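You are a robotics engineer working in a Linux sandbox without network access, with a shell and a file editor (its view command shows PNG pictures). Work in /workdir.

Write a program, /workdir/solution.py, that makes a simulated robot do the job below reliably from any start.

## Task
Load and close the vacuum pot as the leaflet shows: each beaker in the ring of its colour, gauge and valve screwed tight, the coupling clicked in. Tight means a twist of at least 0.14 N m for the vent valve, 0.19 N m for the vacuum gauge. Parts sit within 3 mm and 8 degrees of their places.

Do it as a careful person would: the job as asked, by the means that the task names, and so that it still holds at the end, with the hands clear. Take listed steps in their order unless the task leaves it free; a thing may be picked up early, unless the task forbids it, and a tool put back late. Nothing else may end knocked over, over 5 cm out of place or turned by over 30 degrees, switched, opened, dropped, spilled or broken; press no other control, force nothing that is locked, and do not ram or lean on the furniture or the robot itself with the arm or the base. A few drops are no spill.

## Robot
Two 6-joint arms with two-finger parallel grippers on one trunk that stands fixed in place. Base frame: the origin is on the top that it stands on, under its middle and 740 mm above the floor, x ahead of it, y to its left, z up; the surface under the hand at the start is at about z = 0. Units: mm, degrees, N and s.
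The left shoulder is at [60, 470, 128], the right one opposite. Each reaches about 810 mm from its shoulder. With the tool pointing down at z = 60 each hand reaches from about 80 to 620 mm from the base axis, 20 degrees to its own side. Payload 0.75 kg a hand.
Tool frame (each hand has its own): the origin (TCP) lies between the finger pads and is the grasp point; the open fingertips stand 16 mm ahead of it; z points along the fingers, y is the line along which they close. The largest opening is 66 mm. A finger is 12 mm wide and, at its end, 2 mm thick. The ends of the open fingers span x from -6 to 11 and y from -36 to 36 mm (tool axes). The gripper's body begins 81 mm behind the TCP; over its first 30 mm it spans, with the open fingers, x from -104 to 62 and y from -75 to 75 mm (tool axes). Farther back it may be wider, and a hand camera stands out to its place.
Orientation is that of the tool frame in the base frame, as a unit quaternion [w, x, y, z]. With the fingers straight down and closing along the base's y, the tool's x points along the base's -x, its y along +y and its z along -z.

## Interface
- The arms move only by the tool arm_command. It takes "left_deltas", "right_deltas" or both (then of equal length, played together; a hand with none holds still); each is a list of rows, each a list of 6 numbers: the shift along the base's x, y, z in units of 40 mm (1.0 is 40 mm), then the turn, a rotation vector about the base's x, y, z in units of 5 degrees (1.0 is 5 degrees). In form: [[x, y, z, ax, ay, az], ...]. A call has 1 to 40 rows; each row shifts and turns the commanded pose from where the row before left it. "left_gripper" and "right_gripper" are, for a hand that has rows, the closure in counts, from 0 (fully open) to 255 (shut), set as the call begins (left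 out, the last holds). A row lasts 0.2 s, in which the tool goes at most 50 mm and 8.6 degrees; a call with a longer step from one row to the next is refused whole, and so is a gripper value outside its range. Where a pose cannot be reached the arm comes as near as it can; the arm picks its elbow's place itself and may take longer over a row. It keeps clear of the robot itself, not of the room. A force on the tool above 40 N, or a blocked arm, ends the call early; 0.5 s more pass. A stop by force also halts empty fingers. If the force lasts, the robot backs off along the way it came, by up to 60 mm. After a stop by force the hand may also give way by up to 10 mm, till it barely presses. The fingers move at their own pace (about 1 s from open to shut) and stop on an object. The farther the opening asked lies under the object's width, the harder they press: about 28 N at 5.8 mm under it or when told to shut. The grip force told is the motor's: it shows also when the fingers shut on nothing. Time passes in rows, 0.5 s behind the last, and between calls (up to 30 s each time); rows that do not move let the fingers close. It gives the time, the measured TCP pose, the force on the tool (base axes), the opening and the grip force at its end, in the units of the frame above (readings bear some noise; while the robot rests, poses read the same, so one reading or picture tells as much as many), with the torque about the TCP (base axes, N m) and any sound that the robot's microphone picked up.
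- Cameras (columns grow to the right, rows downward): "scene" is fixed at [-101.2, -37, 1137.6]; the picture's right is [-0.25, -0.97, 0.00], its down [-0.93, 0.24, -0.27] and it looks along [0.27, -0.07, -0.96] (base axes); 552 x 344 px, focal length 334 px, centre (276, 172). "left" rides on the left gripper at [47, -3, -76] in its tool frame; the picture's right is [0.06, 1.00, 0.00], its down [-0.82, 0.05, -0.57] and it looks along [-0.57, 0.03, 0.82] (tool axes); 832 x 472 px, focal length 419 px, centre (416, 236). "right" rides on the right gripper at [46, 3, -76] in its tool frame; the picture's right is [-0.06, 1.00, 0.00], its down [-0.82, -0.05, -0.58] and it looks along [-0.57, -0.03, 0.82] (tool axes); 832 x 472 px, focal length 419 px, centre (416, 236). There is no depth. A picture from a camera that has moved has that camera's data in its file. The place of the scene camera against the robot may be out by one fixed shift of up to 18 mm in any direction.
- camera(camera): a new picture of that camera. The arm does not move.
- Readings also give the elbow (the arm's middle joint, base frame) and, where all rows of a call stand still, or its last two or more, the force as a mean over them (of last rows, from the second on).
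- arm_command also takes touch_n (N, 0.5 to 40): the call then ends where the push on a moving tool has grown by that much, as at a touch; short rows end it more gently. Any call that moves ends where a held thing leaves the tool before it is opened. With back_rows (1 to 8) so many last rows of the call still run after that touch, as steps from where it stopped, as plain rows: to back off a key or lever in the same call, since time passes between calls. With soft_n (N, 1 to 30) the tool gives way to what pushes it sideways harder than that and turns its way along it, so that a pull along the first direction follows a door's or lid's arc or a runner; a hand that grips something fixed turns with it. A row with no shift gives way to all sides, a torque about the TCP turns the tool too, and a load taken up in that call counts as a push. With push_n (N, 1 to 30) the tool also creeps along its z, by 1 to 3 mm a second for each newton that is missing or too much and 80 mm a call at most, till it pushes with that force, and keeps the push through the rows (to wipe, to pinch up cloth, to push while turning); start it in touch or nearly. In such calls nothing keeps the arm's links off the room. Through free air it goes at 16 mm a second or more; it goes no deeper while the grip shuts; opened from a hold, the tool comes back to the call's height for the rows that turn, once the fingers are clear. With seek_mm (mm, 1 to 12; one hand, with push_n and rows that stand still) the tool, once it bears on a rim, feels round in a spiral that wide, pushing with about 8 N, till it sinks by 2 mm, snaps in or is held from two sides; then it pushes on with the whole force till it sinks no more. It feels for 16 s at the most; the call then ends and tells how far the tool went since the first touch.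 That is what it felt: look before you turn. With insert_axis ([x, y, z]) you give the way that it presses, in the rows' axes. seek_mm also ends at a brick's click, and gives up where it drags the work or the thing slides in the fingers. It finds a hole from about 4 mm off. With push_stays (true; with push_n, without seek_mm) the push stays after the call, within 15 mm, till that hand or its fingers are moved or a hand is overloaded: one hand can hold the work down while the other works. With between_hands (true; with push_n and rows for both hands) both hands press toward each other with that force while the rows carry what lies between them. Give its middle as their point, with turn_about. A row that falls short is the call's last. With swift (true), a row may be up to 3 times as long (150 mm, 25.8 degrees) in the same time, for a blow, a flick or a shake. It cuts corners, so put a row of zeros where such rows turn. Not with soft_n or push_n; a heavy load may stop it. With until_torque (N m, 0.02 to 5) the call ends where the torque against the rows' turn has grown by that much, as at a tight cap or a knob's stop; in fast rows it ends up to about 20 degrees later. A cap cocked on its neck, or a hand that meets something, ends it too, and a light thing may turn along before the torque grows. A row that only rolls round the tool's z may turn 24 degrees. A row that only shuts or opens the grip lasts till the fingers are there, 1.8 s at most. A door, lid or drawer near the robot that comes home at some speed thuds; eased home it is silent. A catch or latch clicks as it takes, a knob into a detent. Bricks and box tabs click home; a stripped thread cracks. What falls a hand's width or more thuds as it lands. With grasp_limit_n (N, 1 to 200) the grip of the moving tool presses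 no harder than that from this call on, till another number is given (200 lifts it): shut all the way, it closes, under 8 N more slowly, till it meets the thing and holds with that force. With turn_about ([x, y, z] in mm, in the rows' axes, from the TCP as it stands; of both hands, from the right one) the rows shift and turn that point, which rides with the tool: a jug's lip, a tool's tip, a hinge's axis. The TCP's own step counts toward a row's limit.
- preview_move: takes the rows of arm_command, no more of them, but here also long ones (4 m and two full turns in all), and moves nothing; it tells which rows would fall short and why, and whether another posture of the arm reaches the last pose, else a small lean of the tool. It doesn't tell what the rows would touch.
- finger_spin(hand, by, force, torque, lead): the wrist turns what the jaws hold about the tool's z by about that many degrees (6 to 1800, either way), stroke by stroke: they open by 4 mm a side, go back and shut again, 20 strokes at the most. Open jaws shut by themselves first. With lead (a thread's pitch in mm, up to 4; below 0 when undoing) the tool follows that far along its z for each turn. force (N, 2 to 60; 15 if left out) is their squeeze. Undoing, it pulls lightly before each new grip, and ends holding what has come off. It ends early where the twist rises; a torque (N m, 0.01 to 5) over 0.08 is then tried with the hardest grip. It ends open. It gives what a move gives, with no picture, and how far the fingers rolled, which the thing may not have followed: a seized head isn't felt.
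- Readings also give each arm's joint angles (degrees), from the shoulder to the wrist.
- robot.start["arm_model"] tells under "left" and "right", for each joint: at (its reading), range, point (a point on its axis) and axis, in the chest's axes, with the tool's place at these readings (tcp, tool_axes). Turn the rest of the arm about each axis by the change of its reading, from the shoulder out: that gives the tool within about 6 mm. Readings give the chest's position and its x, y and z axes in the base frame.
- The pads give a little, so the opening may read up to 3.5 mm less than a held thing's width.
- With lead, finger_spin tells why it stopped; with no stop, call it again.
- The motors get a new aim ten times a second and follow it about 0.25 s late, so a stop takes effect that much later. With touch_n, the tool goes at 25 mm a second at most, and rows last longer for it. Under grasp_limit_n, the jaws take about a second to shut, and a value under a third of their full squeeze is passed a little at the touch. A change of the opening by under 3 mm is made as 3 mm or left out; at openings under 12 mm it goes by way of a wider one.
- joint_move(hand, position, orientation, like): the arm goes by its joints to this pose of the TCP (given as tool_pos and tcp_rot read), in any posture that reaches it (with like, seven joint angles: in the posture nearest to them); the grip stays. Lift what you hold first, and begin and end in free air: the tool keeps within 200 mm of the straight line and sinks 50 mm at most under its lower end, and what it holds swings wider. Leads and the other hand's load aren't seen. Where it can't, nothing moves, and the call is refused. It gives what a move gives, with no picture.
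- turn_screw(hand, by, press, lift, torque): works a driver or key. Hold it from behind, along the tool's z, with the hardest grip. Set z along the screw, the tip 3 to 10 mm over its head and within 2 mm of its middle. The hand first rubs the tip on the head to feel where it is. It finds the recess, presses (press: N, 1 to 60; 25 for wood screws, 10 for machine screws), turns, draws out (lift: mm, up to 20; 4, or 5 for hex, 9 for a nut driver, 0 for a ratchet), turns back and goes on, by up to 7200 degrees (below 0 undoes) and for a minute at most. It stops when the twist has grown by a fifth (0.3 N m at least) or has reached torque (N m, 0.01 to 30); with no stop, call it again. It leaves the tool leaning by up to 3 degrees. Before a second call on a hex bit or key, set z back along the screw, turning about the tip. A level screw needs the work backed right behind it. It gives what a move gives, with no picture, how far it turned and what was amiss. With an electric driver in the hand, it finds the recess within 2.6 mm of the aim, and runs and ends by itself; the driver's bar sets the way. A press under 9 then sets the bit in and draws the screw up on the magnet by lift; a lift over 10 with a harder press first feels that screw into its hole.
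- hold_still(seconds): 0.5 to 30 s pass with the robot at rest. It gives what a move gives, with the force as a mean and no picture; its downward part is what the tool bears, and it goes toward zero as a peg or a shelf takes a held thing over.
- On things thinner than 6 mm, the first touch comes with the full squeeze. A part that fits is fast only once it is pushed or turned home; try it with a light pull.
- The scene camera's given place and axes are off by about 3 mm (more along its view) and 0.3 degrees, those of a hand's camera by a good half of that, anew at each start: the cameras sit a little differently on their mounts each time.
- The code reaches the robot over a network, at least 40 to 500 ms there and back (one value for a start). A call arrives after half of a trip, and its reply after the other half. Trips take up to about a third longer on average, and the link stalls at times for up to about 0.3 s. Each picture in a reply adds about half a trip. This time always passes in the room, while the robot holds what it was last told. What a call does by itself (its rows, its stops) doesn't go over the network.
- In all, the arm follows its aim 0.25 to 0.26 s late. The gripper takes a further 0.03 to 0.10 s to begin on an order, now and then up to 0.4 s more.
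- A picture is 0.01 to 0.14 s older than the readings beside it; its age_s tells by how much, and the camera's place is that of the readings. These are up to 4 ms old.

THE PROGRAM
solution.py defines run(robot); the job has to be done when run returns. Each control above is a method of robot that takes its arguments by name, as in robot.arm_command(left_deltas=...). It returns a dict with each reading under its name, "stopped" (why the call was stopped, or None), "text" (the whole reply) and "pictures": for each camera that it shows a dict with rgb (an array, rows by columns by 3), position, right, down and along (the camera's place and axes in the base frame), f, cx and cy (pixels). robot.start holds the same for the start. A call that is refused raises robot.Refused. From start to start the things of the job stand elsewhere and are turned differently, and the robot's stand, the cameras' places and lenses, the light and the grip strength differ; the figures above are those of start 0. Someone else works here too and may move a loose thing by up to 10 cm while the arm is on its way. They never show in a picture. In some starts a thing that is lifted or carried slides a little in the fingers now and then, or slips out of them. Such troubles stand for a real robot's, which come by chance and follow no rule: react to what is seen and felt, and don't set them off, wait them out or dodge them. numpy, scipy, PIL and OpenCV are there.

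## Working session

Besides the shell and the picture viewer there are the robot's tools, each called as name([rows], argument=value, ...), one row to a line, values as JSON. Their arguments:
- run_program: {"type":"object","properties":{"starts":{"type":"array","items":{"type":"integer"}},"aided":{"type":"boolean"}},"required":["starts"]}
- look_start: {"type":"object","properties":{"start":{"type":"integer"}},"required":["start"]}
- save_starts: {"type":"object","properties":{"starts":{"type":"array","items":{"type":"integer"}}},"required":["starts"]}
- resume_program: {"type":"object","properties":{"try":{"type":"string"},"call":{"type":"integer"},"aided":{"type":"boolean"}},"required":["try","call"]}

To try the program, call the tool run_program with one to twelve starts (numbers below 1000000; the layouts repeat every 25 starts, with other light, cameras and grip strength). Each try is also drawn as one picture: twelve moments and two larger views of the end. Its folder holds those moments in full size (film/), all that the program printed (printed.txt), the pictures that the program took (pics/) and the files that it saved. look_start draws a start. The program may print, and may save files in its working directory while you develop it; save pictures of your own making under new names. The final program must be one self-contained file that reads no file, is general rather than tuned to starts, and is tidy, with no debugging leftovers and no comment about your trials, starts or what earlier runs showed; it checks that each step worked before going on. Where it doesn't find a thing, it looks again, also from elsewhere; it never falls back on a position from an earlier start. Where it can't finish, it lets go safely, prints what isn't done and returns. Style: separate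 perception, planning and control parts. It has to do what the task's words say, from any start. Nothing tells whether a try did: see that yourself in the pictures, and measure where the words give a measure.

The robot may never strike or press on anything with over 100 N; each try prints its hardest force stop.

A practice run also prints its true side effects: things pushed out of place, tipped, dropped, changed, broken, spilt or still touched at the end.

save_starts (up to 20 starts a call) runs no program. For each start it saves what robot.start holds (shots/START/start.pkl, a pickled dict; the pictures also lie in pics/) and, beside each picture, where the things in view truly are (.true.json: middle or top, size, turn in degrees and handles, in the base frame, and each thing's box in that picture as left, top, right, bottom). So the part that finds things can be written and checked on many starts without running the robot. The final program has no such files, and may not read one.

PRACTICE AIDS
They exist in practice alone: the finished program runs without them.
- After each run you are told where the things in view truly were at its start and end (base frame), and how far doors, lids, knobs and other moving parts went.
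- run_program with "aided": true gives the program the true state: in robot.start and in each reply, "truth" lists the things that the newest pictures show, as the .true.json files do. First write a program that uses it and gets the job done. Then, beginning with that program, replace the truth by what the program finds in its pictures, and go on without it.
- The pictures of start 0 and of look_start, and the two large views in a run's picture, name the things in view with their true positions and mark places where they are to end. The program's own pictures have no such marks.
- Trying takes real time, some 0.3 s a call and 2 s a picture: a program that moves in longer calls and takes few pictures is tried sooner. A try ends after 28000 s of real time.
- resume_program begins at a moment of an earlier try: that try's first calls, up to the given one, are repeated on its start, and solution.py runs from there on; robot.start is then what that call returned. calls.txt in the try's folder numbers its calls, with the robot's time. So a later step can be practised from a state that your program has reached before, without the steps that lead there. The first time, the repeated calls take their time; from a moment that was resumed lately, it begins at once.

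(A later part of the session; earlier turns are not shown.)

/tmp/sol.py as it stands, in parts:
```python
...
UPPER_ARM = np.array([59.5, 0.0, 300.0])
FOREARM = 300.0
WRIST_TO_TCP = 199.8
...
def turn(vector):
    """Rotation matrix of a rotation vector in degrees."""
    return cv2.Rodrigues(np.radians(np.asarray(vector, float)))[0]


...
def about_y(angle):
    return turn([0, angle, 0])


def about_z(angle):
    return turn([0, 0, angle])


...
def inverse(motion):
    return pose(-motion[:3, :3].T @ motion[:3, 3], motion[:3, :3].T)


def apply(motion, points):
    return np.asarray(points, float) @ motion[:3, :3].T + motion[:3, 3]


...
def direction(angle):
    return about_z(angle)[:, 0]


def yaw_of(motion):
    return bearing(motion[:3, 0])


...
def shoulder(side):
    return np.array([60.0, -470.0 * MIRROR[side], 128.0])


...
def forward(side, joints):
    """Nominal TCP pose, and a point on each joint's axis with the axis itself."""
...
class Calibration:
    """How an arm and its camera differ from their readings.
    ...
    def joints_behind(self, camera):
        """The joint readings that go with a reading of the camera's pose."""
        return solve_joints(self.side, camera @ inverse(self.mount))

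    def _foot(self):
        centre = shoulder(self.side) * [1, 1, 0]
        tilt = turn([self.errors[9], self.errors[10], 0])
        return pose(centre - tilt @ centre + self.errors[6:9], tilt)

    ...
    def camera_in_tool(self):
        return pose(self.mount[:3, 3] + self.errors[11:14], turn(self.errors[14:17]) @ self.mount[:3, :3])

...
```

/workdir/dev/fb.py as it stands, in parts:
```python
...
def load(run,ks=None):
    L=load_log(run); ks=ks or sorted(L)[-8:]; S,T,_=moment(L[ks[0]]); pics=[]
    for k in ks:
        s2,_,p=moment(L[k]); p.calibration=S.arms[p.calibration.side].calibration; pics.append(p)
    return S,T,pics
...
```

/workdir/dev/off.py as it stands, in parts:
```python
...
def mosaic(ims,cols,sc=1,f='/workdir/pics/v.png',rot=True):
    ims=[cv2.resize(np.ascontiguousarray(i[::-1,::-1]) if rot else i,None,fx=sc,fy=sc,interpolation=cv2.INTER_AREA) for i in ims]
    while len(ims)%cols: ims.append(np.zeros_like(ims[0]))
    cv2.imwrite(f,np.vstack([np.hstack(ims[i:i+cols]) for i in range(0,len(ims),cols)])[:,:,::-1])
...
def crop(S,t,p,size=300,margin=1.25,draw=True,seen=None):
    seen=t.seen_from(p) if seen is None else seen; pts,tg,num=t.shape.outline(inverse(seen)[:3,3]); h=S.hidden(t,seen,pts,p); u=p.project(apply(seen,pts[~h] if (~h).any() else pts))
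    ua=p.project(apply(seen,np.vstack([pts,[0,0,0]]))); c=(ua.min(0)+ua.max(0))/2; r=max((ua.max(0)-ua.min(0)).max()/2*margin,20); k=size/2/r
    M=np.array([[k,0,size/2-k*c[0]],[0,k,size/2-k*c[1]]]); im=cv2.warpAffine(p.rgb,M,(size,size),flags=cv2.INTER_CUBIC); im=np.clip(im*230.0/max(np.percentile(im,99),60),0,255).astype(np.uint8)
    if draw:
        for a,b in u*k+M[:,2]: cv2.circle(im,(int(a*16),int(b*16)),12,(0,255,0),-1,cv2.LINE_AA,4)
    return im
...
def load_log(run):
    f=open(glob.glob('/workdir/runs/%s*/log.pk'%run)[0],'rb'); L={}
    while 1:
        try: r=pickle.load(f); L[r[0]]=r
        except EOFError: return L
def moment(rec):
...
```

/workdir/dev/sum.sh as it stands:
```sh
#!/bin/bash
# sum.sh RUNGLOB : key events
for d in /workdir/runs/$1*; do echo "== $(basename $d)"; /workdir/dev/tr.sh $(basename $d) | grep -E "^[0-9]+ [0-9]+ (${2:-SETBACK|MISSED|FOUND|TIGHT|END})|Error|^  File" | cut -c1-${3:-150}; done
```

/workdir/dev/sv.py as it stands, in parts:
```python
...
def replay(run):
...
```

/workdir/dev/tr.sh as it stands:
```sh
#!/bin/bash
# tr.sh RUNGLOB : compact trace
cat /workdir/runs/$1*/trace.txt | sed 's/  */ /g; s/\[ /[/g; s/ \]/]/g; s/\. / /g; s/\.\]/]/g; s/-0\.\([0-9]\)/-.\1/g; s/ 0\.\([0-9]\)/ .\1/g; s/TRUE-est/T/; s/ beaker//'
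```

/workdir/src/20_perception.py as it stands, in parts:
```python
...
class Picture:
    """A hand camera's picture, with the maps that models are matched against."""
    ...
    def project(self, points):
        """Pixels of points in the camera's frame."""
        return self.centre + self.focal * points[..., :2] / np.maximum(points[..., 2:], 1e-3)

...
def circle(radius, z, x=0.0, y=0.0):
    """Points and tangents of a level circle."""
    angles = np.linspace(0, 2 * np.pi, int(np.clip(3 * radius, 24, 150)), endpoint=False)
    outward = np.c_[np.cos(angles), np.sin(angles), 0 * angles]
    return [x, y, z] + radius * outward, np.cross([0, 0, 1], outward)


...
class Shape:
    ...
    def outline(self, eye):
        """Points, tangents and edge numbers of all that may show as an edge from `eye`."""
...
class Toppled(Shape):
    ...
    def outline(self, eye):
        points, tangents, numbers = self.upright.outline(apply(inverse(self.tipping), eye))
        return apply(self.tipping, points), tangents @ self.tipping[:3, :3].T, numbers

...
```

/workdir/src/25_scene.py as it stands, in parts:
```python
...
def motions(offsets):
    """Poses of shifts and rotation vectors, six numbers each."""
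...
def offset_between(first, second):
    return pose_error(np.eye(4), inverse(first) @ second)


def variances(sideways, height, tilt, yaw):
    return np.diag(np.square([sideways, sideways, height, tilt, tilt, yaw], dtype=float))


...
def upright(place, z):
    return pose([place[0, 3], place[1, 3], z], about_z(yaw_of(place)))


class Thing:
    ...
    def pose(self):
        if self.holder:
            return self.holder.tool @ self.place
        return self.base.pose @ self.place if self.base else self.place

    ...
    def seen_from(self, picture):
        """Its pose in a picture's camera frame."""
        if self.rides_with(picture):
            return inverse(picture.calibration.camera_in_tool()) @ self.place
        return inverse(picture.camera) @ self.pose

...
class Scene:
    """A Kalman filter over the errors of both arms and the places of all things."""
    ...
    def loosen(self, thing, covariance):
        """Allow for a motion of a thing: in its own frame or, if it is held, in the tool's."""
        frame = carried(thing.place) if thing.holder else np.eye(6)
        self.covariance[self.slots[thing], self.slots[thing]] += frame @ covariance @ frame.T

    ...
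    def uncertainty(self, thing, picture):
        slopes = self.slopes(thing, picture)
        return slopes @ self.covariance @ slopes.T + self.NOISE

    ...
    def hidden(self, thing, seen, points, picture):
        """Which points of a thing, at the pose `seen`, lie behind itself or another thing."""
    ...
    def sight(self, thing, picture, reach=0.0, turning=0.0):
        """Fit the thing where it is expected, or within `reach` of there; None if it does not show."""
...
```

```bash
cd /workdir; dev/sum.sh 059 "SETBACK|FOUND|TIGHT|END|VERIF" 130; grep -c MISSED runs/059*/trace.txt
```

```text
== 059_start131
788 847 TIGHT vacuum gauge 1452 1.53 5 9 6 6 5 7 9 5 2 11 10 12 8 10 17 21 23 32 32 38
910 985 TIGHT vent valve 1446 1.64 7 3 4 5 4 5 4 7 6 2 5 13 13 17 16 22 23 20 25 28
1009 1088 VERIFIED .9 1.1 1.2 .7 .7 .9 1.6 .7 .4 .6
1011 1094 END real 1587 cpu 98
== 059_start132
82 150 SETBACK the pot is not where it was
115 194 FOUND pot [210.9 -20.4 -.5] 0 2 T [7.1 1.4 .5] y5 t0 z0
170 268 SETBACK the left arm was stopped in row 3 (left hand): the force on the tool passed its limit at 40 N (the readings are fr
177 274 SETBACK the place for the carrier is out of reach
184 280 SETBACK the place for the carrier is out of reach
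190 285 SETBACK the place for the carrier is out of reach
195 289 SETBACK the place for the carrier is out of reach
200 294 SETBACK the place for the carrier is out of reach
206 299 SETBACK the place for the carrier is out of reach
210 302 SETBACK the carrier could not be fitted
232 335 END real 523 cpu 74
== 059_start133
809 856 TIGHT vacuum gauge 1460 1.55 3 3 7 2 4 7 9 4 5 7 6 10 4 7 5 10 19 21 23 26 27 32 33
949 1011 TIGHT vent valve 1468 1.64 3 2 4 3 3 0 6 4 2 6 1 5 9 2 6 7 6 10 15 17 16 22 20 23 28
1038 1104 VERIFIED 1.1 .5 1.1 .7 1.1 .7 2.0 .7 .6 .6
1040 1110 END real 1636 cpu 98
== 059_start134
746 929 TIGHT vacuum gauge 1448 1.47 8 7 7 5 13 11 11 9 14 10 16 19 15 21 24 28 28 30 31 33 36 34
885 1107 TIGHT vent valve 1474 1.46 2 4 4 4 8 6 2 5 4 3 9 3 6 10 10 4 11 19 8 18 18 23 14 18 -1 16 21 28
966 1206 VERIFIED 1.5 .6 1.0 .7 1.0 .8 1.9 .6 .6 .5
968 1213 END real 1663 cpu 94
== 059_start135
156 248 SETBACK the carrier does not sit right
795 1046 TIGHT vacuum gauge 1440 1.68 8 8 8 12 6 8 8 7 6 11 19 23 21 27 32 30 39 41
928 1230 TIGHT vent valve 1464 1.54 8 4 8 4 7 7 4 3 5 6 5 5 7 5 6 8 10 14 25 23 23 28 28
948 1254 SETBACK the right arm fell short
1039 1364 VERIFIED 1.0 .5 1.5 .3 .5 1.4 1.9 .8 .6 .3
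1041 1370 END real 1921 cpu 100
== 059_start136
780 1014 TIGHT vacuum gauge 1446 1.63 5 7 5 7 3 3 3 10 9 5 7 13 17 21 25 25 26 28 33 39
903 1184 TIGHT vent valve 1450 1.46 4 3 3 3 4 5 6 5 5 4 8 5 9 13 16 17 19 22 21 21 26
986 1290 VERIFIED 1.7 .6 .8 .5 .9 .2 1.5 .5 .3 .2
988 1296 END real 1837 cpu 101
runs/059_start131/trace.txt:1
runs/059_start132/trace.txt:0
runs/059_start133/trace.txt:2
runs/059_start134/trace.txt:1
runs/059_start135/trace.txt:1
runs/059_start136/trace.txt:2
```

```bash
cd /workdir; dev/tr.sh 059_start132 | sed -n '19,135p' | grep -vE " grip " | cut -c1-140
```

```text
47 73 move r [230.8 -100.6 184.3] h120 f[-1 -0 3] tw-.03 w65.9 e [1.1 1 -.1]
50 77 move r [201.8 -332.7 178.6] h135 f[6 8 3] tw0.00 w65.9 e [-1.6 1.7 -.1]
53 80 move r [224.6 -249.6 215.3] h-170 f[-3 -8 -5] tw-.11 w65.9 e [1.6 .8 -.8]
56 88 move r [229 -330.4 250] h30 f[-1 2 -7] tw0.01 w65.9 e [-1 -.4 -0]
56 88 found pot [211 -17.8 0] 7.3
56 88 found carrier [61.9 186.8 7.9] .7
56 88 found red [231.8 -238.3 7.9] -13.9
56 88 found white [160.2 -311.2 8] 15.9
56 88 found grey [159.5 -239 8] 21.4
56 88 found red [232 -309.8 8] 38.8
56 88 found sealing ring [195.7 -274.5 8] .9
56 88 found lid [198.6 306.3 8.1] .8
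56 88 found vacuum gauge [30.5 -266.7 15] 19.8
56 88 found vent valve [29.6 -191.3 15] -9.5
56 88 found hose coupling [31.5 -341.5 11] -10.9
56 88 CHECKPOINT 56 fit carrier
58 123 move r [196.4 -236.1 197.3] h86 f[5 5 4] tw0.11 w65.9 e [0.4 1.7 2.3]
59 124 move r [197.8 -235.4 145.2] h86 f[1 -2 7] tw0.10 w65.9 e [1.8 2.4 .2]
59 124 PICK carrier real 227 
62 129 move l [62.6 171.1 194.9] h-99 f[1 11 -6] tw0.05 w65.9 e [0.5 -.7 -.1]
63 130 move l [61.9 172.8 152.9] h-99 f[1 -2 6] tw-.01 w65.9 e [-.1 1 -1]
65 131 obs carrier l #65 sup .88 n409 s3 [62.2 187 7.9] tilt .0 T [9.8 -0 .1] y-1 t0 z8
68 134 move l [63.2 186.2 98.4] h-99 f[1 -2 6] tw0.03 w40.0 e [1 -.9 -.5]
70 135 obs carrier l #70 sup .89 n421 s1 [62.4 187.1 7.9] tilt .0 T [9.5 -.1 .1] y-1 t0 z8
70 135 settle l [62.9 186.7 98.2] h-99 f[-0 -1 -1] tw-.04 w40.0 e [0.4 -.4 -.7 -.1 -.1 -.1]
71 137 move l [63.6 186.8 53.8] h-99 f[-1 -2 6] tw0.01 w40.0 e [1.2 -.4 -.1]
73 138 obs carrier l #73 sup .83 n381 s1 [62.3 187 7.9] tilt .0 T [9.7 -0 .1] y-1 t0 z8
74 139 settle l [62.7 187.3 53.5] h-99 f[1 -2 1] tw-.06 w40.0 e [0.4 .3 -.4 .4 .2 -0]
76 142 move l [63.1 188.4 82.7] h-99 f[1 2 -10] tw-.03 w15.1 e [0.5 1.1 -.9]
76 142 CHECKPOINT 76 enter carrier
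76 142 ENTER carrier real 247 
76 142 LINE_UP carrier real 247 ((80.0,), array([0., 0., 0]))
77 144 move l [62.9 190 139.9] h-99 f[0 1 -10] tw-.01 w15.1 e [-.2 1.6 -1.9]
78 148 move l [210.5 -16.7 142.4] h-93 f[-7 22 -7] tw0.05 w15.1 e [-.6 .7 .6]
82 150 obs carrier H l #80 sup .88 n241 s0 [209.8 -15.5 96.7] tilt .3 T [8.3 -1.4 -.2] y-1 t0 z97
82 150 obs carrier H r #82 sup .66 n654 s41 [209.8 -15.5 96.7] tilt .3 T [8.3 -1.4 -.2] y-1 t0 z97
82 150 obs pot l #80 NONE [211 -17.8 0] tilt .1 T [7 -1.2 -0] y-0 t0 z0
82 150 obs pot r #82 sup .69 n325 s33 [211 -17.8 0] tilt .1 T [7 -1.2 -0] y-0 t0 z0
82 150 obs pot l #80 NONE [211 -17.8 0] tilt .1 T [7 -1.2 -0] y-0 t0 z0
82 150 obs pot r #82 sup .71 n313 s53 [211 -17.8 0] tilt .1 T [7 -1.2 -0] y-0 t0 z0
82 150 SETBACK the pot is not where it was
82 150 RECOVER carrier real 261 
85 153 back_off [12] l [211.2 -15.2 153.3] h-93 f[2 -7 -5] tw0.01 w15.1
85 153 FIND pot
86 154 move l [211 -14.1 196.9] h-93 f[-8 24 -11] tw0.04 w15.1 e [-.2 1.2 1.9]
87 158 move l [231.3 329.8 249.9] h-30 f[7 -7 3] tw-.02 w15.1 e [1.3 -.2 -.1]
89 159 move r [199.4 -234.1 154.1] h86 f[1 -0 -6] tw0.06 w65.9 e [-0 -.2 -.9]
90 167 move r [157.7 -151.5 178.5] h-90 f[-1 -5 -2] tw-.02 w65.9 e [-.5 .1 -.4]
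93 170 move r [57.3 -175.6 155] h-40 f[0 -0 4] tw0.02 w65.9 e [-.7 .8 0]
94 171 move r [58.3 -175.7 126.7] h-40 f[0 2 6] tw-.06 w65.9 e [0.2 .6 -.5]
97 173 move r [58 -176.1 154.5] h-40 f[0 -1 -7] tw0.07 w65.9 e [-.5 -.2 -.5]
98 176 move r [39.5 -250 226.4] h-0 f[-0 8 4] tw-.05 w65.9 e [-.6 .7 .6]
101 180 move r [105.6 -297.1 241.5] h60 f[-4 -7 -7] tw-.01 w65.9 e [-1 -.5 -.1]
104 183 move r [151.3 -107.7 221.6] h70 f[-3 -13 -6] tw-.05 w65.9 e [0.4 -3.1 2]
107 187 move r [231.2 -104.6 185] h120 f[-1 3 5] tw-.11 w65.9 e [0.4 -.6 .1]
110 190 move r [205.6 -334.5 176.6] h135 f[5 8 2] tw0.01 w65.9 e [0.6 2.1 -2.3]
113 194 move r [227 -250.6 216.3] h-170 f[-4 -9 -5] tw-.03 w65.9 e [1.5 -.1 -.4]
115 194 obs pot r #92 NONE [211.7 -18.5 -.5] tilt .0 T [6.3 -.5 .5] y5 t0 z0
115 194 obs pot r #96 NONE [211.7 -18.5 -.5] tilt .0 T [6.3 -.5 .5] y5 t0 z0
115 194 obs pot r #100 NONE [211.7 -18.5 -.5] tilt .0 T [6.3 -.5 .5] y5 t0 z0
115 194 obs pot r #103 sup .92 n109 s2 [210.7 -20.6 -.5] tilt .0 T [7.3 1.6 .5] y5 t0 z0
115 194 obs pot r #106 sup .60 n543 s53 [210.7 -20.6 -.5] tilt .0 T [7.3 1.6 .5] y5 t0 z0
115 194 obs pot r #109 sup .59 n425 s66 [210.7 -20.6 -.5] tilt .0 T [7.3 1.6 .5] y5 t0 z0
115 194 obs pot r #112 sup .62 n96 s3 [210.9 -20.5 -.5] tilt .0 T [7.1 1.5 .5] y5 t0 z0
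115 194 obs pot r #115 sup .77 n109 s5 [210.9 -20.4 -.5] tilt .0 T [7.1 1.4 .5] y5 t0 z0
115 194 FOUND pot [210.9 -20.4 -.5] 0 2 T [7.1 1.4 .5] y5 t0 z0
117 210 move r [196.4 -240.3 196.1] h86 f[6 5 3] tw0.03 w65.9 e [0.5 0 1.1]
118 211 move r [197.2 -239.8 147.5] h86 f[2 -1 6] tw0.11 w65.9 e [1.3 .6 2.5]
118 211 CHECKPOINT 118 enter carrier
118 211 ENTER carrier real 351 
118 211 LINE_UP carrier real 351 ((80.0,), array([0., 0., 0]))
119 216 move l [211.4 -20.2 142.1] h-97 f[-7 22 -7] tw-.01 w15.1 e [0.1 -.1 .8]
123 218 obs carrier H l #121 sup .88 n243 s0 [210.7 -20.7 98.3] tilt .4 T [7.2 -1.5 .2] y-1 t0 z98
123 218 obs carrier H r #123 sup .68 n664 s8 [210.7 -20.5 98.4] tilt .6 T [7.2 -1.8 .1] y-1 t0 z98
123 218 obs pot l #121 NONE [210.9 -20.3 -.5] tilt .0 T [7 1.3 .5] y5 t0 z0
123 218 obs pot r #123 sup .49 n318 s3 [211 -20.7 -.5] tilt .0 T [7 1.7 .5] y5 t0 z0
124 220 move l [211.3 -21.6 133.5] h-98 f[1 -1 5] tw0.04 w15.1 e [-.2 -.8 .2]
127 221 obs carrier H l #126 sup .86 n246 s2 [210.5 -20.7 87.7] tilt .2 T [7.6 -1.2 -.2] y-0 t0 z88
127 221 obs carrier H r #127 sup .78 n664 s7 [210.5 -20.7 87.8] tilt .3 T [7.5 -1.2 -.3] y-1 t0 z88
127 221 obs pot l #126 NONE [211 -20.7 -.5] tilt .0 T [7 1.7 .5] y5 t0 z0
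127 221 obs pot r #127 sup .48 n304 s9 [211.3 -20.5 -.5] tilt .0 T [6.7 1.5 .5] y5 t0 z0
127 221 LINE_UP carrier real 370 ((37.3, 7.0), array([0., 0., 0]))
128 223 move l [212.1 -14.9 100.2] h-98 f[-0 1 12] tw0.07 w15.1 e [0.2 6.1 2.7]
131 224 obs carrier H l #130 NONE [211.1 -14.3 54.8] tilt .2 T [6.9 -1.5 -25.8] y-1 t21 z29
131 224 obs carrier H r #131 NONE [211.1 -14.3 54.8] tilt .2 T [6.9 -1.5 -25.8] y-1 t21 z29
131 224 obs carrier H l #130 NONE [211.1 -14.3 54.8] tilt .2 T [6.9 -1.5 -25.8] y-1 t21 z29
131 224 obs carrier H r #131 NONE [211.1 -14.3 54.8] tilt .2 T [6.9 -1.5 -25.8] y-1 t21 z29
131 224 obs carrier H l #130 sup .90 n284 s18 [210.8 -25.2 57.6] tilt 20.7 T [6.3 -10.6 -25] y-1 t21 z29
131 224 obs carrier H r #131 sup .65 n640 s56 [210.8 -25.2 57.6] tilt 20.7 T [6.3 -10.6 -25] y-1 t21 z29
131 224 obs pot l #130 sup .74 n95 s28 [211.6 -18.3 -.6] tilt .1 T [6.4 -.6 .6] y5 t0 z0
131 224 obs pot r #131 sup .66 n398 s14 [211.4 -18.2 -.6] tilt .1 T [6.6 -.8 .6] y5 t0 z0
147 243 settle l [211.1 -21.1 90.8] h-97 f[4 -15 6] tw0.12 w15.1 e [-1.1 3.4 -5 1.1 .7 .3]
150 244 obs carrier H l #149 NONE [209.5 -17.5 51.3] tilt .7 T [7.2 -1.7 -3.8] y-7 t3 z48
150 244 obs carrier H r #150 NONE [209.5 -17.5 51.3] tilt .7 T [7.2 -1.7 -3.8] y-7 t3 z48
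150 244 obs carrier H l #149 sup .92 n317 s59 [209.5 -17.5 51.3] tilt .7 T [7.2 -1.7 -3.8] y-7 t3 z48
150 244 obs carrier H r #150 sup .87 n595 s59 [209.5 -17.5 51.3] tilt .7 T [7.2 -1.7 -3.8] y-7 t3 z48
150 244 obs carrier H l #149 sup .93 n295 s6 [208.9 -18.9 51.8] tilt 2.7 T [7.3 -1.5 -4.3] y-0 t3 z48
150 244 obs carrier H r #150 sup .87 n603 s7 [209 -18.8 52.3] tilt 2.7 T [7.2 -1.6 -4.8] y-0 t3 z48
150 244 obs pot l #149 sup .63 n126 s24 [210.9 -19.5 -.6] tilt .1 T [8.1 -1.5 .6] y5 t0 z0
150 244 obs pot r #150 sup .73 n347 s29 [210.7 -19 -.6] tilt .1 T [8.3 -1.9 .6] y5 t0 z0
166 262 settle l [209.4 -16 92.1] h-90 f[-0 4 2] tw0.16 w14.9 e [-.1 2 -1.6 .6 .1 .6]
169 263 obs carrier H l #168 NONE [208.3 -10.8 48.3] tilt .1 T [7.8 -4.3 -17.3] y-5 t14 z31
169 263 obs carrier H r #169 NONE [208.3 -10.8 48.3] tilt .1 T [7.8 -4.3 -17.3] y-5 t14 z31
169 263 obs carrier H l #168 sup .89 n348 s79 [208.3 -10.8 48.3] tilt .1 T [7.8 -4.3 -17.3] y-5 t14 z31
169 263 obs carrier H r #169 sup .60 n587 s74 [208.3 -10.8 48.3] tilt .1 T [7.8 -4.3 -17.3] y-5 t14 z31
169 263 obs carrier H l #168 sup .88 n344 s9 [208.1 -20.2 49.1] tilt 14.1 T [8 -6.3 -16.7] y-1 t14 z31
169 263 obs carrier H r #169 sup .71 n621 s4 [208.3 -20.2 49.3] tilt 14.1 T [7.9 -6.3 -16.9] y-1 t14 z31
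169 263 obs pot l #168 sup .74 n92 s5 [210 -19.1 -.6] tilt .1 T [8 -1.9 .6] y5 t0 z0
169 263 obs pot r #169 sup .70 n347 s22 [210.2 -18.7 -.6] tilt .1 T [7.8 -2.2 .6] y5 t0 z0
170 268 reply arm_command ['stops so far: 1, the hardest at 40 N', 'stopped in row 3 (left hand): the force on the tool passed its limit at 
170 268 SETBACK the left arm was stopped in row 3 (left hand): the force on the tool passed its limit at 40 N (the readings are from after t
```

```bash
cd /workdir; sed -n 30,110p dev/off.py | cut -c1-240
```

```text
def truth_of(log):
    T={}
    for n,k,r in log:
        if n=='camera':
            for nm in set(t['name'] for t in r['truth']):
                ts=[t for t in r['truth'] if t['name']==nm]
                if len(ts)>=len(T.get(nm,[])): T[nm]=ts
    return T
def compare(T,tr):
    A=[];B=[];Y=[];N=[]
    for n,t in T.items():
        if not t.known: continue
        c=min((x for nm in TN[n].split('|') for x in tr[nm]),key=lambda x:np.hypot(*(np.array(x['centre'][:2])-t.position[:2]))); A.append(t.position[:2]);B.append(c['centre'][:2]);N.append(n);Y.append(wrap(yaw_of(t.pose)-c['yaw']-90) if t.
    A=np.array(A)@[1,1j];B=np.array(B)@[1,1j]; w=np.ones(len(A))
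    for i in range(5):
        a,b=np.average(A,weights=w),np.average(B,weights=w); r=np.sum(w*(B-b)*np.conj(A-a)); r/=abs(r); e=(A-a)*r+b-B; w=1/(1+abs(e)**2)
    return {n:(x,y+np.degrees(np.angle(r))) for n,x,y in zip(N,e,Y)}
def load_est(d):
    cal,pics,log=load_survey(d); T=make_things(); S=Scene(cal.values(),T.values()); e,pl,C=pickle.load(open(d+'/est.pkl','rb')); S.covariance=C
    for s in SIDES: cal[s].errors[:]=e[s]
    for n,t in T.items(): t.place=pl[n]; t.known=True
    return cal,pics,log,T,S
def crop(S,t,p,size=300,margin=1.25,draw=True,seen=None):
    seen=t.seen_from(p) if seen is None else seen; pts,tg,num=t.shape.outline(inverse(seen)[:3,3]); h=S.hidden(t,seen,pts,p); u=p.project(apply(seen,pts[~h] if (~h).any() else pts))
    ua=p.project(apply(seen,np.vstack([pts,[0,0,0]]))); c=(ua.min(0)+ua.max(0))/2; r=max((ua.max(0)-ua.min(0)).max()/2*margin,20); k=size/2/r
    M=np.array([[k,0,size/2-k*c[0]],[0,k,size/2-k*c[1]]]); im=cv2.warpAffine(p.rgb,M,(size,size),flags=cv2.INTER_CUBIC); im=np.clip(im*230.0/max(np.percentile(im,99),60),0,255).astype(np.uint8)
    if draw:
        for a,b in u*k+M[:,2]: cv2.circle(im,(int(a*16),int(b*16)),12,(0,255,0),-1,cv2.LINE_AA,4)
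    return im
def load12(run):
    st=pickle.load(open('/workdir/shots/12/start.pkl','rb')); log=pickle.load(open(glob.glob('/workdir/runs/%03d_*'%run)[0]+'/log.pkl','rb'))
    cal={s:mkcal(s,inverse(forward(s,read_joints(st,s))[0])@camera_pose(st['pictures'][s])) for s in SIDES}
    pics=[];last=log[0][2]
    for i,(n,k,r) in enumerate(log):
        if 'left_tool_pos' in r: last=r
        if n=='camera' and k['camera']!='scene' and 'left_tool_pos' in last:
            s=k['camera']; p=Picture(r['pictures'][s],cal[s],last[s+'_gripper_width']); p.truth=r.get('truth'); p.last=last; p.i=i; pics.append(p)
    return cal,pics,log
CAL12={'right':[.25,.23,-.47,-1.02,-1.04,-.78,-5.08,1.74,-.79,-.06,-.21,1.08,1.61,-.75,.07,-.15,-.03],'left':[-.55,-.1,-.06,1.94,1.97,1.33,6.34,2.51,.84,.03,.13,1.02,.62,-.48,-.13,-.02,-.02]}
def scene12(run):
    cal,pics,log=load12(run); T=make_things(); S=Scene(cal.values(),T.values())
    for s in SIDES: cal[s].errors[:]=CAL12[s]; S.forget(cal[s],np.diag((Calibration.SPREAD*0.1)**2))
    return cal,pics,log,T,S
def resid(si,names=None):
    num,res,q,scale,u,n=si.detail; out=[]
    for k in np.unique(num):
        m=(num==k)&(q>0); out.append('%d:%d/%d %+.2f~%.2f'%(k,m.sum(),(num==k).sum(),np.median(res[m]/scale[m]) if m.any() else 0,np.std(res[m]/scale[m]) if m.any() else 0))
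    return ' '.join(out)
NAMES=['pot','carrier','red beaker','white beaker','grey beaker','red beaker 2','ring','lid','gauge','valve','coupling']
class FakeArm:
    def __init__(s,c,j): s.calibration=c; s.joints=j; s.side=c.side
    @property
    def tool(s): return s.calibration.tool(s.joints)
def load_log(run):
    f=open(glob.glob('/workdir/runs/%s*/log.pk'%run)[0],'rb'); L={}
    while 1:
        try: r=pickle.load(f); L[r[0]]=r
        except EOFError: return L
def moment(rec):
    n,side,sh,truth,st=rec; arms={}
    for s in SIDES:
        c=mkcal(s,st['cal'][s][0]); c.errors=st['cal'][s][1].copy(); arms[s]=FakeArm(c,st['cal'][s][4])
    T={n:Thing(n,sp,z) for n,sp,z in zip(NAMES,(POT,CARRIER,RED_BEAKER,PLAIN_BEAKER,PLAIN_BEAKER,RED_BEAKER,RING,LID,GAUGE,VALVE,COUPLING),(0,8,8,8,8,8,8,8,15,15,11))}
    S=Scene([a.calibration for a in arms.values()],T.values()); S.covariance=st['cov'].astype(float); S.truth=truth; S.arms=arms
    for t,(p,h,k) in zip(T.values(),st['things']): t.place,t.holder,t.base,t.known=p,arms.get(h),S.things[h] if isinstance(h,int) else None,k
    for t,i in zip(T.values(),st.get('postures',[])): t.shape=t.postures[i]
    sh=dict(sh); sh['rgb']=cv2.imdecode(sh['rgb'],1)
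    return S,T,Picture(sh,arms[side].calibration,st['cal'][side][5])
def draw(S,ts,p):
    it=[]
    for t in ts:
        se=t.seen_from(p); pts,_,_=t.shape.outline(inverse(se)[:3,3]); P=apply(se,pts); ok=~S.hidden(t,se,pts,p)&(P[:,2]>10); sh=p.shows(P)
        it+=[(p.project(P[ok&sh]),(0,255,0)),(p.project(P[ok&~sh]),(0,90,255))]
    return overlay(p,it)
```

```bash
cd /workdir; export OMP_NUM_THREADS=1 OPENBLAS_NUM_THREADS=1; cat > /tmp/t.py <<'EOF'
exec(open('/workdir/dev/off.py').read())
L=load_log('059_start132'); print(list(L)[:34])
ims=[]
for n in (82,106,109):
    S,T,p=moment(L[n]); 
    if n>82: T['pot'].known=True
    print(n,S.arms['right'].calibration.errors,T['pot'].position,yaw_of(T['pot'].pose))
    si=S.sight(T['pot'],p); print(si.support,si.count,offset_between(T['pot'].seen_from(p),si.seen),np.sqrt(np.diag(S.uncertainty(T['pot'],p))))
    ims.append(crop(S,T['pot'],p,440,1.1)); 
mosaic(ims,3)
print(np.sqrt(np.diag(S.covariance))[17:34])
EOF
python /tmp/t.py
```

```text
[5, 9, 13, 16, 19, 22, 25, 28, 32, 36, 40, 43, 46, 49, 52, 55, 65, 70, 73, 80, 82, 92, 96, 100, 103, 106, 109, 112, 115, 121, 123, 126, 127, 130]
82 [-0.8   0.72  0.12  4.7   1.12 -0.36  4.96 -4.5  -0.52  0.32 -0.95 -2.19  0.16  0.41  0.16 -0.09 -0.  ] [210.99 -17.78   0.04] 7.281485442137984
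0.683076923076923 325 [ 1.03  2.31 -0.32  0.5   0.05 -0.98] [0.23 0.35 0.35 0.16 0.16 0.26]
106 [-0.8   0.72  0.12  4.7   1.12 -0.36  4.96 -4.5  -0.52  0.32 -0.95 -2.19  0.16  0.41  0.16 -0.09 -0.  ] [210.99 -17.78   0.04] 7.281266907760857
0.7211009174311926 545 [-0.05 -0.47 -0.04  0.18  0.02  0.63] [0.2  0.22 0.3  0.16 0.16 0.26]
109 [-0.8   0.72  0.12  4.7   1.12 -0.36  4.96 -4.5  -0.52  0.32 -0.95 -2.19  0.16  0.41  0.16 -0.09 -0.  ] [210.99 -17.78   0.04] 7.281266907760857
0.7194244604316546 417 [ 0.12 -0.27  0.01  0.2   0.22 -0.  ] [0.2  0.22 0.3  0.16 0.16 0.26]
[0.19 0.12 0.1  0.02 0.08 0.15 0.79 0.56 0.45 0.1  0.05 0.16 0.19 0.38 0.03 0.03 0.15]
```

View /workdir/pics/v.png

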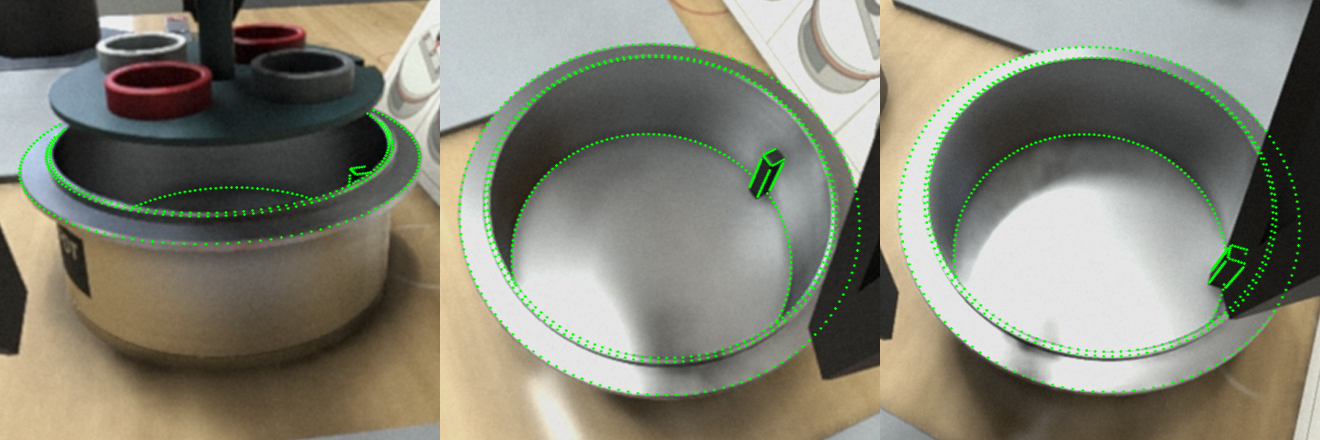

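```bash
cd /workdir; export OMP_NUM_THREADS=1 OPENBLAS_NUM_THREADS=1; cat > /tmp/t.py <<'EOF'
exec(open('/workdir/dev/off.py').read())
np.set_printoptions(precision=1)
for d in sorted(glob.glob('runs/05[019]_*')):
    fs=sorted(glob.glob(d+'/state_*.pkl'),key=lambda f:int(f.split('_')[-1][:-4]))
    if not fs: continue
    a,b=(pickle.load(open(f,'rb')) for f in (fs[0],fs[-1]))
    F=lambda v:' '.join('%5.2f'%x for x in v)
    print(d[5:],F(a['cal']['right'][1][:11]),'|',F((b['cal']['right'][1]-a['cal']['right'][1])[[0,1,2,3,4,5,9,10]]), '| L',F(b['cal']['left'][1][9:11]))
EOF
python /tmp/t.py
cat > /tmp/t2.py <<'EOF'
__name__='x'
exec(open('/workdir/dev/sv.py').read())
of=Scene.fuse; rec=[]
def f(s,t,si,r=1.0):
    x=of(s,t,si,r); rec.append((t.name,si.picture.number,si.support,si.count,r,x)); return x
Scene.fuse=f
J=replay(sys.argv[1])
for r in (3,1):
  print('rough',r)
  for pn in range(8,16): print(pn,' '.join('%s:%.0f'%(n[:3],x) for n,p,su,c,ro,x in rec if ro==r and p==pn))
print(J.arms['right'].calibration.errors)
EOF
python /tmp/t2.py 059_start132
```

```text
050_start125  1.56  0.29 -0.39 -2.54 -1.86  0.34  2.61 -0.83 -1.00 -0.07 -0.05 | -0.01  0.10 -0.04 -0.00  0.01 -0.05  0.08 -0.02 | L  0.19  0.46
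051_start125  1.32  0.11 -0.23 -2.53 -1.97  0.34 -0.48 -1.30 -0.21 -0.18 -0.02 |  0.02  0.12 -0.12 -0.02  0.08  0.08  0.09  0.02 | L  0.21  0.40
051_start126 -0.98  0.05 -0.01  2.22 -0.07 -0.80  3.11 -5.16  0.02  0.15 -0.05 | -0.13  0.12  0.00 -0.02 -0.02  0.01  0.09  0.03 | L -0.08 -0.37
051_start127  1.58 -0.14  0.15 -6.59 -0.59 -2.92 -2.32  0.05  0.30 -0.53 -0.13 |  0.14  0.18 -0.32 -0.06  0.20 -0.02  0.02  0.06 | L -0.12  0.29
051_start128  0.20  0.08 -0.22 -0.02 -1.15  2.28 -2.05 -1.55 -1.99  0.12  0.03 | -0.15  0.31  0.03 -0.01 -0.16 -0.05  0.17 -0.04 | L -0.09 -0.24
051_start129  0.34 -0.05  0.03 -1.00 -1.43  4.38 -2.14 -1.18 -0.75  0.01 -0.01 |  0.01  0.22  0.15  0.00 -0.24 -0.02  0.16 -0.05 | L -0.19  0.26
051_start130  1.22  0.22 -0.13 -1.30  0.19 -4.18  1.76 -8.08 -1.74  0.18 -0.10 |  0.04 -0.07  0.22 -0.02 -0.20 -0.08 -0.07  0.05 | L -0.36  0.34
059_start131  0.99 -0.47 -0.12 -2.56  0.64  2.52 -10.05 -2.56 -1.77 -0.13  0.47 | -0.01  0.20  0.08  0.01 -0.15 -0.08  0.12 -0.05 | L -0.28 -0.19
059_start132 -0.79  0.72  0.12  4.70  1.12 -0.36  4.97 -4.50 -0.52  0.32 -0.95 |  0.09 -0.14  0.14 -0.00 -0.07  0.01 -0.08  0.00 | L -0.24 -0.06
059_start133 -0.01  0.08 -0.24 -0.67  1.66  1.90 -1.00 -4.43 -0.96  0.23  0.32 | -0.19  0.09 -0.15 -0.01  0.05 -0.07 -0.04  0.02 | L -0.18 -0.15
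059_start134 -0.58 -0.09  0.23  3.52  1.12 -3.49  6.30 -5.79  0.39  0.28 -0.01 |  0.08  0.15 -0.19 -0.05  0.07 -0.03  0.06  0.08 | L  0.07 -0.01
059_start135  0.84 -0.00 -0.51 -1.70 -1.06  0.12  1.39 -0.08 -0.75 -0.34  0.14 | -0.06  0.11 -0.01 -0.04 -0.09 -0.03  0.06  0.04 | L  0.18 -0.25
059_start136  0.09  0.21 -0.53 -0.82  1.16  1.58  3.02 -1.52 -0.62  0.16  0.18 | -0.15  0.08  0.06 -0.01 -0.13 -0.05 -0.00  0.01 | L  0.04  0.01
059_start132 cpu 45 rss 267 [2.9 5.6 0.8 0.6 0.  1.3 0.6 7.1 1.7 1.6 1.7]
rough 3
8 sea:0 whi:-0 gre:3 red:2 hos:1 ven:1 vac:3
9 sea:1 whi:4 gre:5 vac:7 ven:-3
10 sea:0 whi:0 red:-3 red:1 gre:5 vac:5 hos:-1 ven:0
11 sea:2 whi:3 red:-4 gre:4 hos:3 vac:2
12 pot:3 car:-1
13 car:2 pot:101 lid:10 ven:2
14 sea:1 car:27 gre:-3 whi:-3 vac:5 red:-2 red:3 ven:7
15 sea:1 whi:3 red:1 gre:0 vac:8 red:-1 pot:5 hos:5 ven:4
rough 1
8 sea:0 whi:1 gre:4 red:1 hos:9 ven:5 vac:42
9 sea:1 whi:1 gre:7 vac:9 red:22 red:18 ven:1
10 sea:-0 whi:1 red:1 vac:-0 red:2 gre:1 hos:37 ven:0
11 sea:2 whi:2 red:1 gre:3 vac:3 hos:1 ven:2
12 pot:44 car:3 sea:0
13 car:-0 pot:3 lid:11 ven:1
14 sea:2 car:72 gre:3 whi:10 vac:2 red:4 red:30 ven:1
15 sea:2 whi:5 red:1 gre:5 red:1 vac:3 hos:2 ven:8
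[-0.79  0.72  0.12  4.7   1.12 -0.36  4.97 -4.5  -0.52  0.32 -0.95 -2.19  0.15  0.4   0.16 -0.09 -0.  ]
```

```bash
cd /workdir; export OMP_NUM_THREADS=1 OPENBLAS_NUM_THREADS=1; cat > /tmp/ba.py <<'EOF'
exec(open('/workdir/dev/off.py').read())
from scipy.optimize import least_squares
L=load_log(sys.argv[1]); ns=[n for n in L if L[n][1]=='right' and n<=int(sys.argv[2])]
ref=[n for n in L if n>56][0]
S,T,_=moment(L[ref]); cal=S.arms['right'].calibration; obs=[]
for n in ns:
    sh=dict(L[n][2]); sh['rgb']=cv2.imdecode(sh['rgb'],1); p=Picture(sh,cal,66)
    for k,t in T.items():
        if k=='carrier' and n>56: continue
        cov=S.covariance.copy(); S.loosen(t,variances(1.5,.5,.3,1)); si=S.sight(t,p); S.covariance=cov
        if si and si.support>.55: 
            w,V=np.linalg.eigh(np.linalg.inv(np.linalg.inv(si.information+1e-6*np.eye(6))+S.NOISE)); d=np.linalg.solve(si.information+1e-2*np.eye(6),si.pull)
            obs.append((n,k,p,si.seen@motions(d),np.sqrt(np.maximum(w,0))[:,None]*V.T,si.support,si.count))
names=list(T); P0={k:upright(t.pose,t.foot_z) for k,t in T.items()}
def res(x,parts=False):
    cal.errors[:]=x[:17]; cams={}; out=[]
    for n,k,p,seen,W,*_ in obs:
        if n not in cams: cams[n]=inverse(p.camera)
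        i=17+3*names.index(k); e=offset_between(seen,cams[n]@P0[k]@motions([x[i],x[i+1],0,0,0,x[i+2]])); out.append((W@e,e))
    if parts: return out
    return np.r_[np.concatenate([r/(1+r@r/10)**.25 for r,e in out]),x[:17]/Calibration.SPREAD,x[17:]/20]
x=np.r_[cal.errors,np.zeros(33)]; print(x[:17]); r=least_squares(res,x,x_scale='jac',max_nfev=15); print(r.x[:17],r.cost)
o=res(r.x,True)
for n in ns: print(n,' '.join('%s:%.0f'%(ob[1][:3],w@w) for ob,(w,e) in zip(obs,o) if ob[0]==n))
for ob,(w,e) in zip(obs,o):
    if w@w>20: print(ob[0],ob[1],'%.2f %d'%ob[5:],e)
print({k:(P0[k]@motions([*r.x[17+3*i:19+3*i],0,0,0,0]))[:2,3] for i,k in enumerate(names) if i in(0,1,6,7,8)})
EOF
python /tmp/ba.py 059_start132 115
```

```text
[-0.79  0.72  0.12  4.7   1.12 -0.36  4.97 -4.5  -0.52  0.32 -0.95 -2.19  0.15  0.4   0.16 -0.09 -0.  ]
[-0.52  0.64  0.26  4.74  1.08 -0.4   2.81 -1.78 -0.87  0.31 -1.01 -1.99  0.13 -0.32  0.17 -0.09 -0.  ] 288.4132700479951
32 whi:9 gre:1 red:9 rin:1 gau:15 val:2 cou:3
36 red:5 whi:13 gre:3 rin:2 gau:16 val:1
40 red:0 whi:3 gre:2 red:5 rin:0 gau:3 val:2 cou:3
43 pot:36 red:2 whi:5 gre:11 rin:3 gau:10 cou:7
46 pot:55 car:5 rin:1 lid:1
49 pot:14 car:3 lid:2 val:4
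52 pot:39 car:110 red:1 whi:5 gre:3 red:14 rin:2 gau:10 val:10
55 red:4 whi:4 gre:9 red:2 rin:4 gau:16 val:5 cou:7
82 pot:216 red:3
92 red:1 whi:8 gre:2 red:9 rin:3 val:3 cou:2
96 red:20 whi:11 gre:1 rin:1 gau:15 val:4
100 red:1 whi:4 gre:4 red:3 rin:1 gau:5 val:1 cou:5
103 pot:43 red:0 whi:4 gre:13 red:1 rin:2 gau:0 cou:5
106 pot:54 rin:3 lid:0
109 pot:7 lid:3
112 pot:6 whi:3 gre:1 red:10 rin:4 gau:11 val:9
115 red:14 whi:5 gre:5 red:1 rin:4 gau:10 val:7 cou:5
43 pot 0.90 42 [-0.48  0.86  8.7   2.06 -0.46  5.92]
46 pot 0.69 488 [ 0.47  0.61 -0.35 -1.   -0.27 -0.31]
52 pot 0.75 63 [ 1.93 -2.85  1.78 -1.37 -0.1   7.74]
52 carrier 0.76 262 [ 1.28 -0.94  2.11  1.09 -0.01 -2.72]
82 pot 0.57 403 [-0.58 -3.13  0.5  -0.69 -0.09  8.19]
96 red beaker 0.68 227 [-2.4  -0.11  1.48 -0.82 -0.46 -0.5 ]
103 pot 0.92 108 [ 0.73  3.11  1.32  0.75  0.3  -1.68]
106 pot 0.70 542 [ 0.35  0.5  -0.63 -1.02 -0.34 -0.17]
{'pot': array([206.3 , -15.28]), 'carrier': array([ 56.  , 188.82]), 'ring': array([ 192.35, -271.54]), 'lid': array([192.09, 309.47]), 'gauge': array([  26.91, -264.57])}
```

```bash
cd /workdir; export OMP_NUM_THREADS=1 OPENBLAS_NUM_THREADS=1; cat > /tmp/ba2.py <<'EOF'
s=open('/tmp/ba.py').read(); exec(s[:s.index('def res(')])
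names_x=['w_x','up_z','up_x','el_x','r_x','r_y','p_x','p_z','L1','L1x','L2','L3','shz','g1','g2','g3','g4','s1','s2','s3','s4','c0','c3','c4','c5','scale']
pics={n:p for n,k,p,*_ in obs}; Q={n:cal.joints_behind(p.reading) for n,p in pics.items()}
def torque(q):
    tool,points,axes=forward('right',q)
    masses=((1,0.79,0.25*points[1]+0.75*points[2]),(2,0.74,0.37*points[2]+0.63*points[3]),(5,0.8,apply(tool,[15,0,-115])))
    return sum((np.arange(6)<=l)*(np.cross(c-points,[0,0,-9.81e-3*m])*axes).sum(axis=1) for l,m,c in masses)
TQ={n:torque(q) for n,q in Q.items()}
for n in Q: print(n,Q[n].round(),TQ[n])
def cam(n,e,X):
    q=Q[n]+e[:6]; t=TQ[n]; q=q+np.r_[X['c0']*Q[n][0]/90,X['g1']*t[1]+X['s1']*np.tanh(t[1]/.2),X['g2']*t[2]+X['s2']*np.tanh(t[2]/.2),X['g3']*t[3]+X['s3']*np.tanh(t[3]/.02)+X['c3']*Q[n][3]/90,X['g4']*t[4]+X['s4']*np.tanh(t[4]/.02)+X['c4']*Q[n][4]/90,X['c5']*Q[n][5]/90]
    P=shoulder('right')+[0,0,X['shz']]; R=about_z(q[0])@turn([X['w_x'],0,0])@about_y(q[1])@turn([X['up_x'],0,X['up_z']]); P=P+R@(UPPER_ARM+[X['L1x'],0,X['L1']])
    R=R@about_y(q[2])@turn([X['el_x'],0,0]); P=P+R@[0,0,FOREARM+X['L2']]; R=R@about_z(q[3])@turn([X['r_x'],X['r_y'],0])@about_y(q[4])@turn([X['p_x'],0,X['p_z']])@about_z(q[5]); P=P+R@[0,0,WRIST_TO_TCP+X['L3']]
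    cal.errors[:]=e; return cal._foot()@pose(P,R)@cal.camera_in_tool()
def res(x,use,parts=False):
    X={k:0 for k in names_x}; X.update(zip(use,x[50:])); cams={n:inverse(cam(n,x[:17],X)) for n in Q}; out=[]
    for n,k,p,seen,W,*_ in obs:
        i=17+3*names.index(k); e=offset_between(seen,cams[n]@P0[k]@motions([x[i],x[i+1],0,0,0,x[i+2]])); out.append((W@e,e))
    if parts: return out
    return np.r_[np.concatenate([r/(1+r@r/10)**.25 for r,e in out]),x[:17]/Calibration.SPREAD,x[17:50]/20,x[50:]/10]
x=np.r_[cal.errors,np.zeros(33)]; r=least_squares(res,x,x_scale='jac',max_nfev=10,args=([],)); x=r.x; print('base',r.cost)
use=names_x[:-1]; x1=np.r_[x,np.zeros(len(use))]; f0=res(x1,use); J=np.array([(res(x1+d*1e-3,use)-f0)/1e-3 for d in np.eye(len(x1))]).T
for i,k in enumerate(use):
    c=list(range(50))+[50+i]; d=np.linalg.lstsq(J[:,c],-f0,rcond=None)[0]; print(k,'%.2f gain %.0f'%(d[-1],(f0@f0-np.sum((f0+J[:,c]@d)**2))/2),end=' | ')
EOF
python /tmp/ba2.py 059_start132 115
```

```text
32 [ 73.  -5. 105.   0.  79. 163.] [ 0.    4.5   3.78 -0.04  0.12 -0.  ]
36 [ 97.  -3. 114. -11.  80. 140.] [ 0.    4.39  3.43  0.04 -0.04 -0.  ]
40 [ 85. -27. 117.  10.  90.  85.] [ 0.    2.    3.71 -0.23 -0.02  0.  ]
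43 [ 71. -21. 111.   4. 110.  11.] [ 0.    2.35  3.39 -0.06 -0.34  0.  ]
46 [ 75.  10.  79.   1. 101.   5.] [ 0.    5.84  3.49 -0.02 -0.23  0.  ]
49 [ 67.  12.  83.  -4.  88. -53.] [ 0.    6.09  3.61  0.14 -0.11  0.  ]
52 [ 45. -30. 128.  -0.  83. -90.] [ 0.    1.6   3.7   0.12  0.   -0.  ]
55 [  59.  -20.  114.   -8.   80. -130.] [ 0.    2.84  3.87  0.18  0.15 -0.  ]
82 [ 48. -28. 138.  20.  48. -52.] [ 0.    1.8   3.69 -0.1   0.16  0.01]
92 [ 74.  -4. 103.  -4.  79. 163.] [ 0.    4.66  3.8   0.01  0.13 -0.01]
96 [ 98.  -1. 112. -14.  79. 140.] [ 0.    4.56  3.47  0.08 -0.02 -0.01]
100 [ 87. -26. 115.   6.  90.  86.] [ 0.    2.13  3.73 -0.19  0.   -0.  ]
103 [ 72. -20. 110.   0. 109.  12.] [ 0.    2.37  3.4  -0.03 -0.33  0.01]
106 [ 76.  10.  78.  -3. 101.   5.] [ 0.    5.85  3.51  0.02 -0.22  0.01]
109 [ 68.  11.  83.  -9.  87. -52.] [ 0.    6.08  3.62  0.19 -0.09  0.01]
112 [ 45. -30. 128.  -4.  81. -91.] [0.   1.69 3.71 0.17 0.02 0.  ]
115 [  59.  -20.  113.  -12.   79. -130.] [ 0.    2.95  3.89  0.22  0.16 -0.  ]
base 288.41327136016366
w_x -0.03 gain 5 | up_z -0.09 gain 7 | up_x -0.02 gain 5 | el_x 0.00 gain 5 | r_x -0.04 gain 6 | r_y 0.99 gain 5 | p_x 0.06 gain 6 | p_z -0.39 gain 5 | L1 -0.14 gain 5 | L1x 0.38 gain 5 | L2 0.19 gain 5 | L3 -0.38 gain 5 | shz -0.86 gain 5 | g1 0.02 gain 7 | g2 0.09 gain 10 | g3 -0.04 gain 6 | g4 0.05 gain 6 | s1 0.65 gain 5 | s2 0.27 gain 5 | s3 -0.00 gain 5 | s4 0.01 gain 6 | c0 0.04 gain 5 | c3 0.03 gain 5 | c4 -0.07 gain 6 | c5 0.01 gain 5 | 
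```

```bash
cd /workdir; export OMP_NUM_THREADS=1 OPENBLAS_NUM_THREADS=1; sed -e "s/; p=Picture(sh,cal,66)/; K=np.array([[sh['f'],0,415.5],[0,sh['f'],235.5],[0,0,1]]); sh['rgb']=cv2.undistort(sh['rgb'],K,np.array([float(sys.argv[4]),0,0,0])); sh['f']*=float(sys.argv[3]); p=Picture(sh,cal,66)/" -e '/^o=res/,$d' -e 's/print(x\[:17\]); //; s/r.cost)/"%.0f"%r.cost,len(obs),sys.argv[3:],sh["f"])/' /tmp/ba.py > /tmp/ba3.py; for a in "1 0" "0.994 0" "1.006 0"; do python /tmp/ba3.py 059_start132 115 $a; done & for a in "1 0.01" "1 -0.01"; do python /tmp/ba3.py 059_start132 115 $a; done; wait; python /tmp/ba3.py 059_start133 82 1 0;  python /tmp/ba3.py 059_start134 82 1 0
```

```text
[-0.53  0.6   0.26  4.76  1.1  -0.39  2.85 -1.75 -1.01  0.3  -0.99 -1.57  0.14 -0.88  0.16 -0.09 -0.  ] 309 102 ['1', '0.01'] 418.7
[-0.52  0.64  0.26  4.74  1.08 -0.4   2.81 -1.78 -0.87  0.31 -1.01 -1.99  0.13 -0.32  0.17 -0.09 -0.  ] 288 104 ['1', '0'] 418.7
[-0.51  0.63  0.28  4.72  1.06 -0.4   2.78 -1.78 -0.67  0.28 -1.01 -2.37  0.16  0.22  0.19 -0.08 -0.  ] 338 104 ['1', '-0.01'] 418.7
[-0.53  0.67  0.3   4.75  1.04 -0.41  2.82 -1.74 -1.03  0.32 -1.01 -2.89 -0.01  0.4   0.15 -0.05 -0.  ] 334 104 ['0.994', '0'] 416.1878
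[-0.5   0.59  0.26  4.73  1.08 -0.39  2.83 -1.78 -0.48  0.26 -1.   -1.03  0.24 -1.05  0.18 -0.13 -0.  ] 298 102 ['1.006', '0'] 421.2122
[-0.02 -0.01 -0.22 -0.64  1.7   1.85 -0.31 -1.75 -1.23  0.18  0.3  -0.44  1.1   0.33  0.19 -0.05 -0.01] 89 53 ['1', '0'] 418.7
[-0.53 -0.17  0.22  3.52  1.13 -3.52  2.68 -2.54  0.41  0.22 -0.05 -0.43 -2.2  -1.07 -0.11 -0.05  0.02] 129 55 ['1', '0'] 418.7
```

```bash
cd /workdir; export OMP_NUM_THREADS=1 OPENBLAS_NUM_THREADS=1; cat > /tmp/t.py <<'EOF'
exec(open('/workdir/dev/off.py').read())
L=load_log('059_start132')
ims=[]
for n in (82,106):
    S,T,p=moment(L[n]); t=T['pot']; t.known=True
    se=t.seen_from(p)
    for ang in (180,-135,-90,0):
        c=p.project(apply(se,[*(85*direction(ang))[:2],71])); k=7; M=np.array([[k,0,165-k*c[0]],[0,k,165-k*c[1]]]); im=cv2.warpAffine(p.rgb,M,(330,330),flags=cv2.INTER_CUBIC)
        pts=t.shape.outline(inverse(se)[:3,3])[0]; pts=pts[~S.hidden(t,se,pts,p)]
        for a,b in p.project(apply(se,pts))*k+M[:,2]: cv2.circle(im,(int(a),int(b)),2,(0,255,0),-1)
        ims.append(im)
mosaic(ims,4)
EOF
python /tmp/t.py
```

```text
(no output)
```

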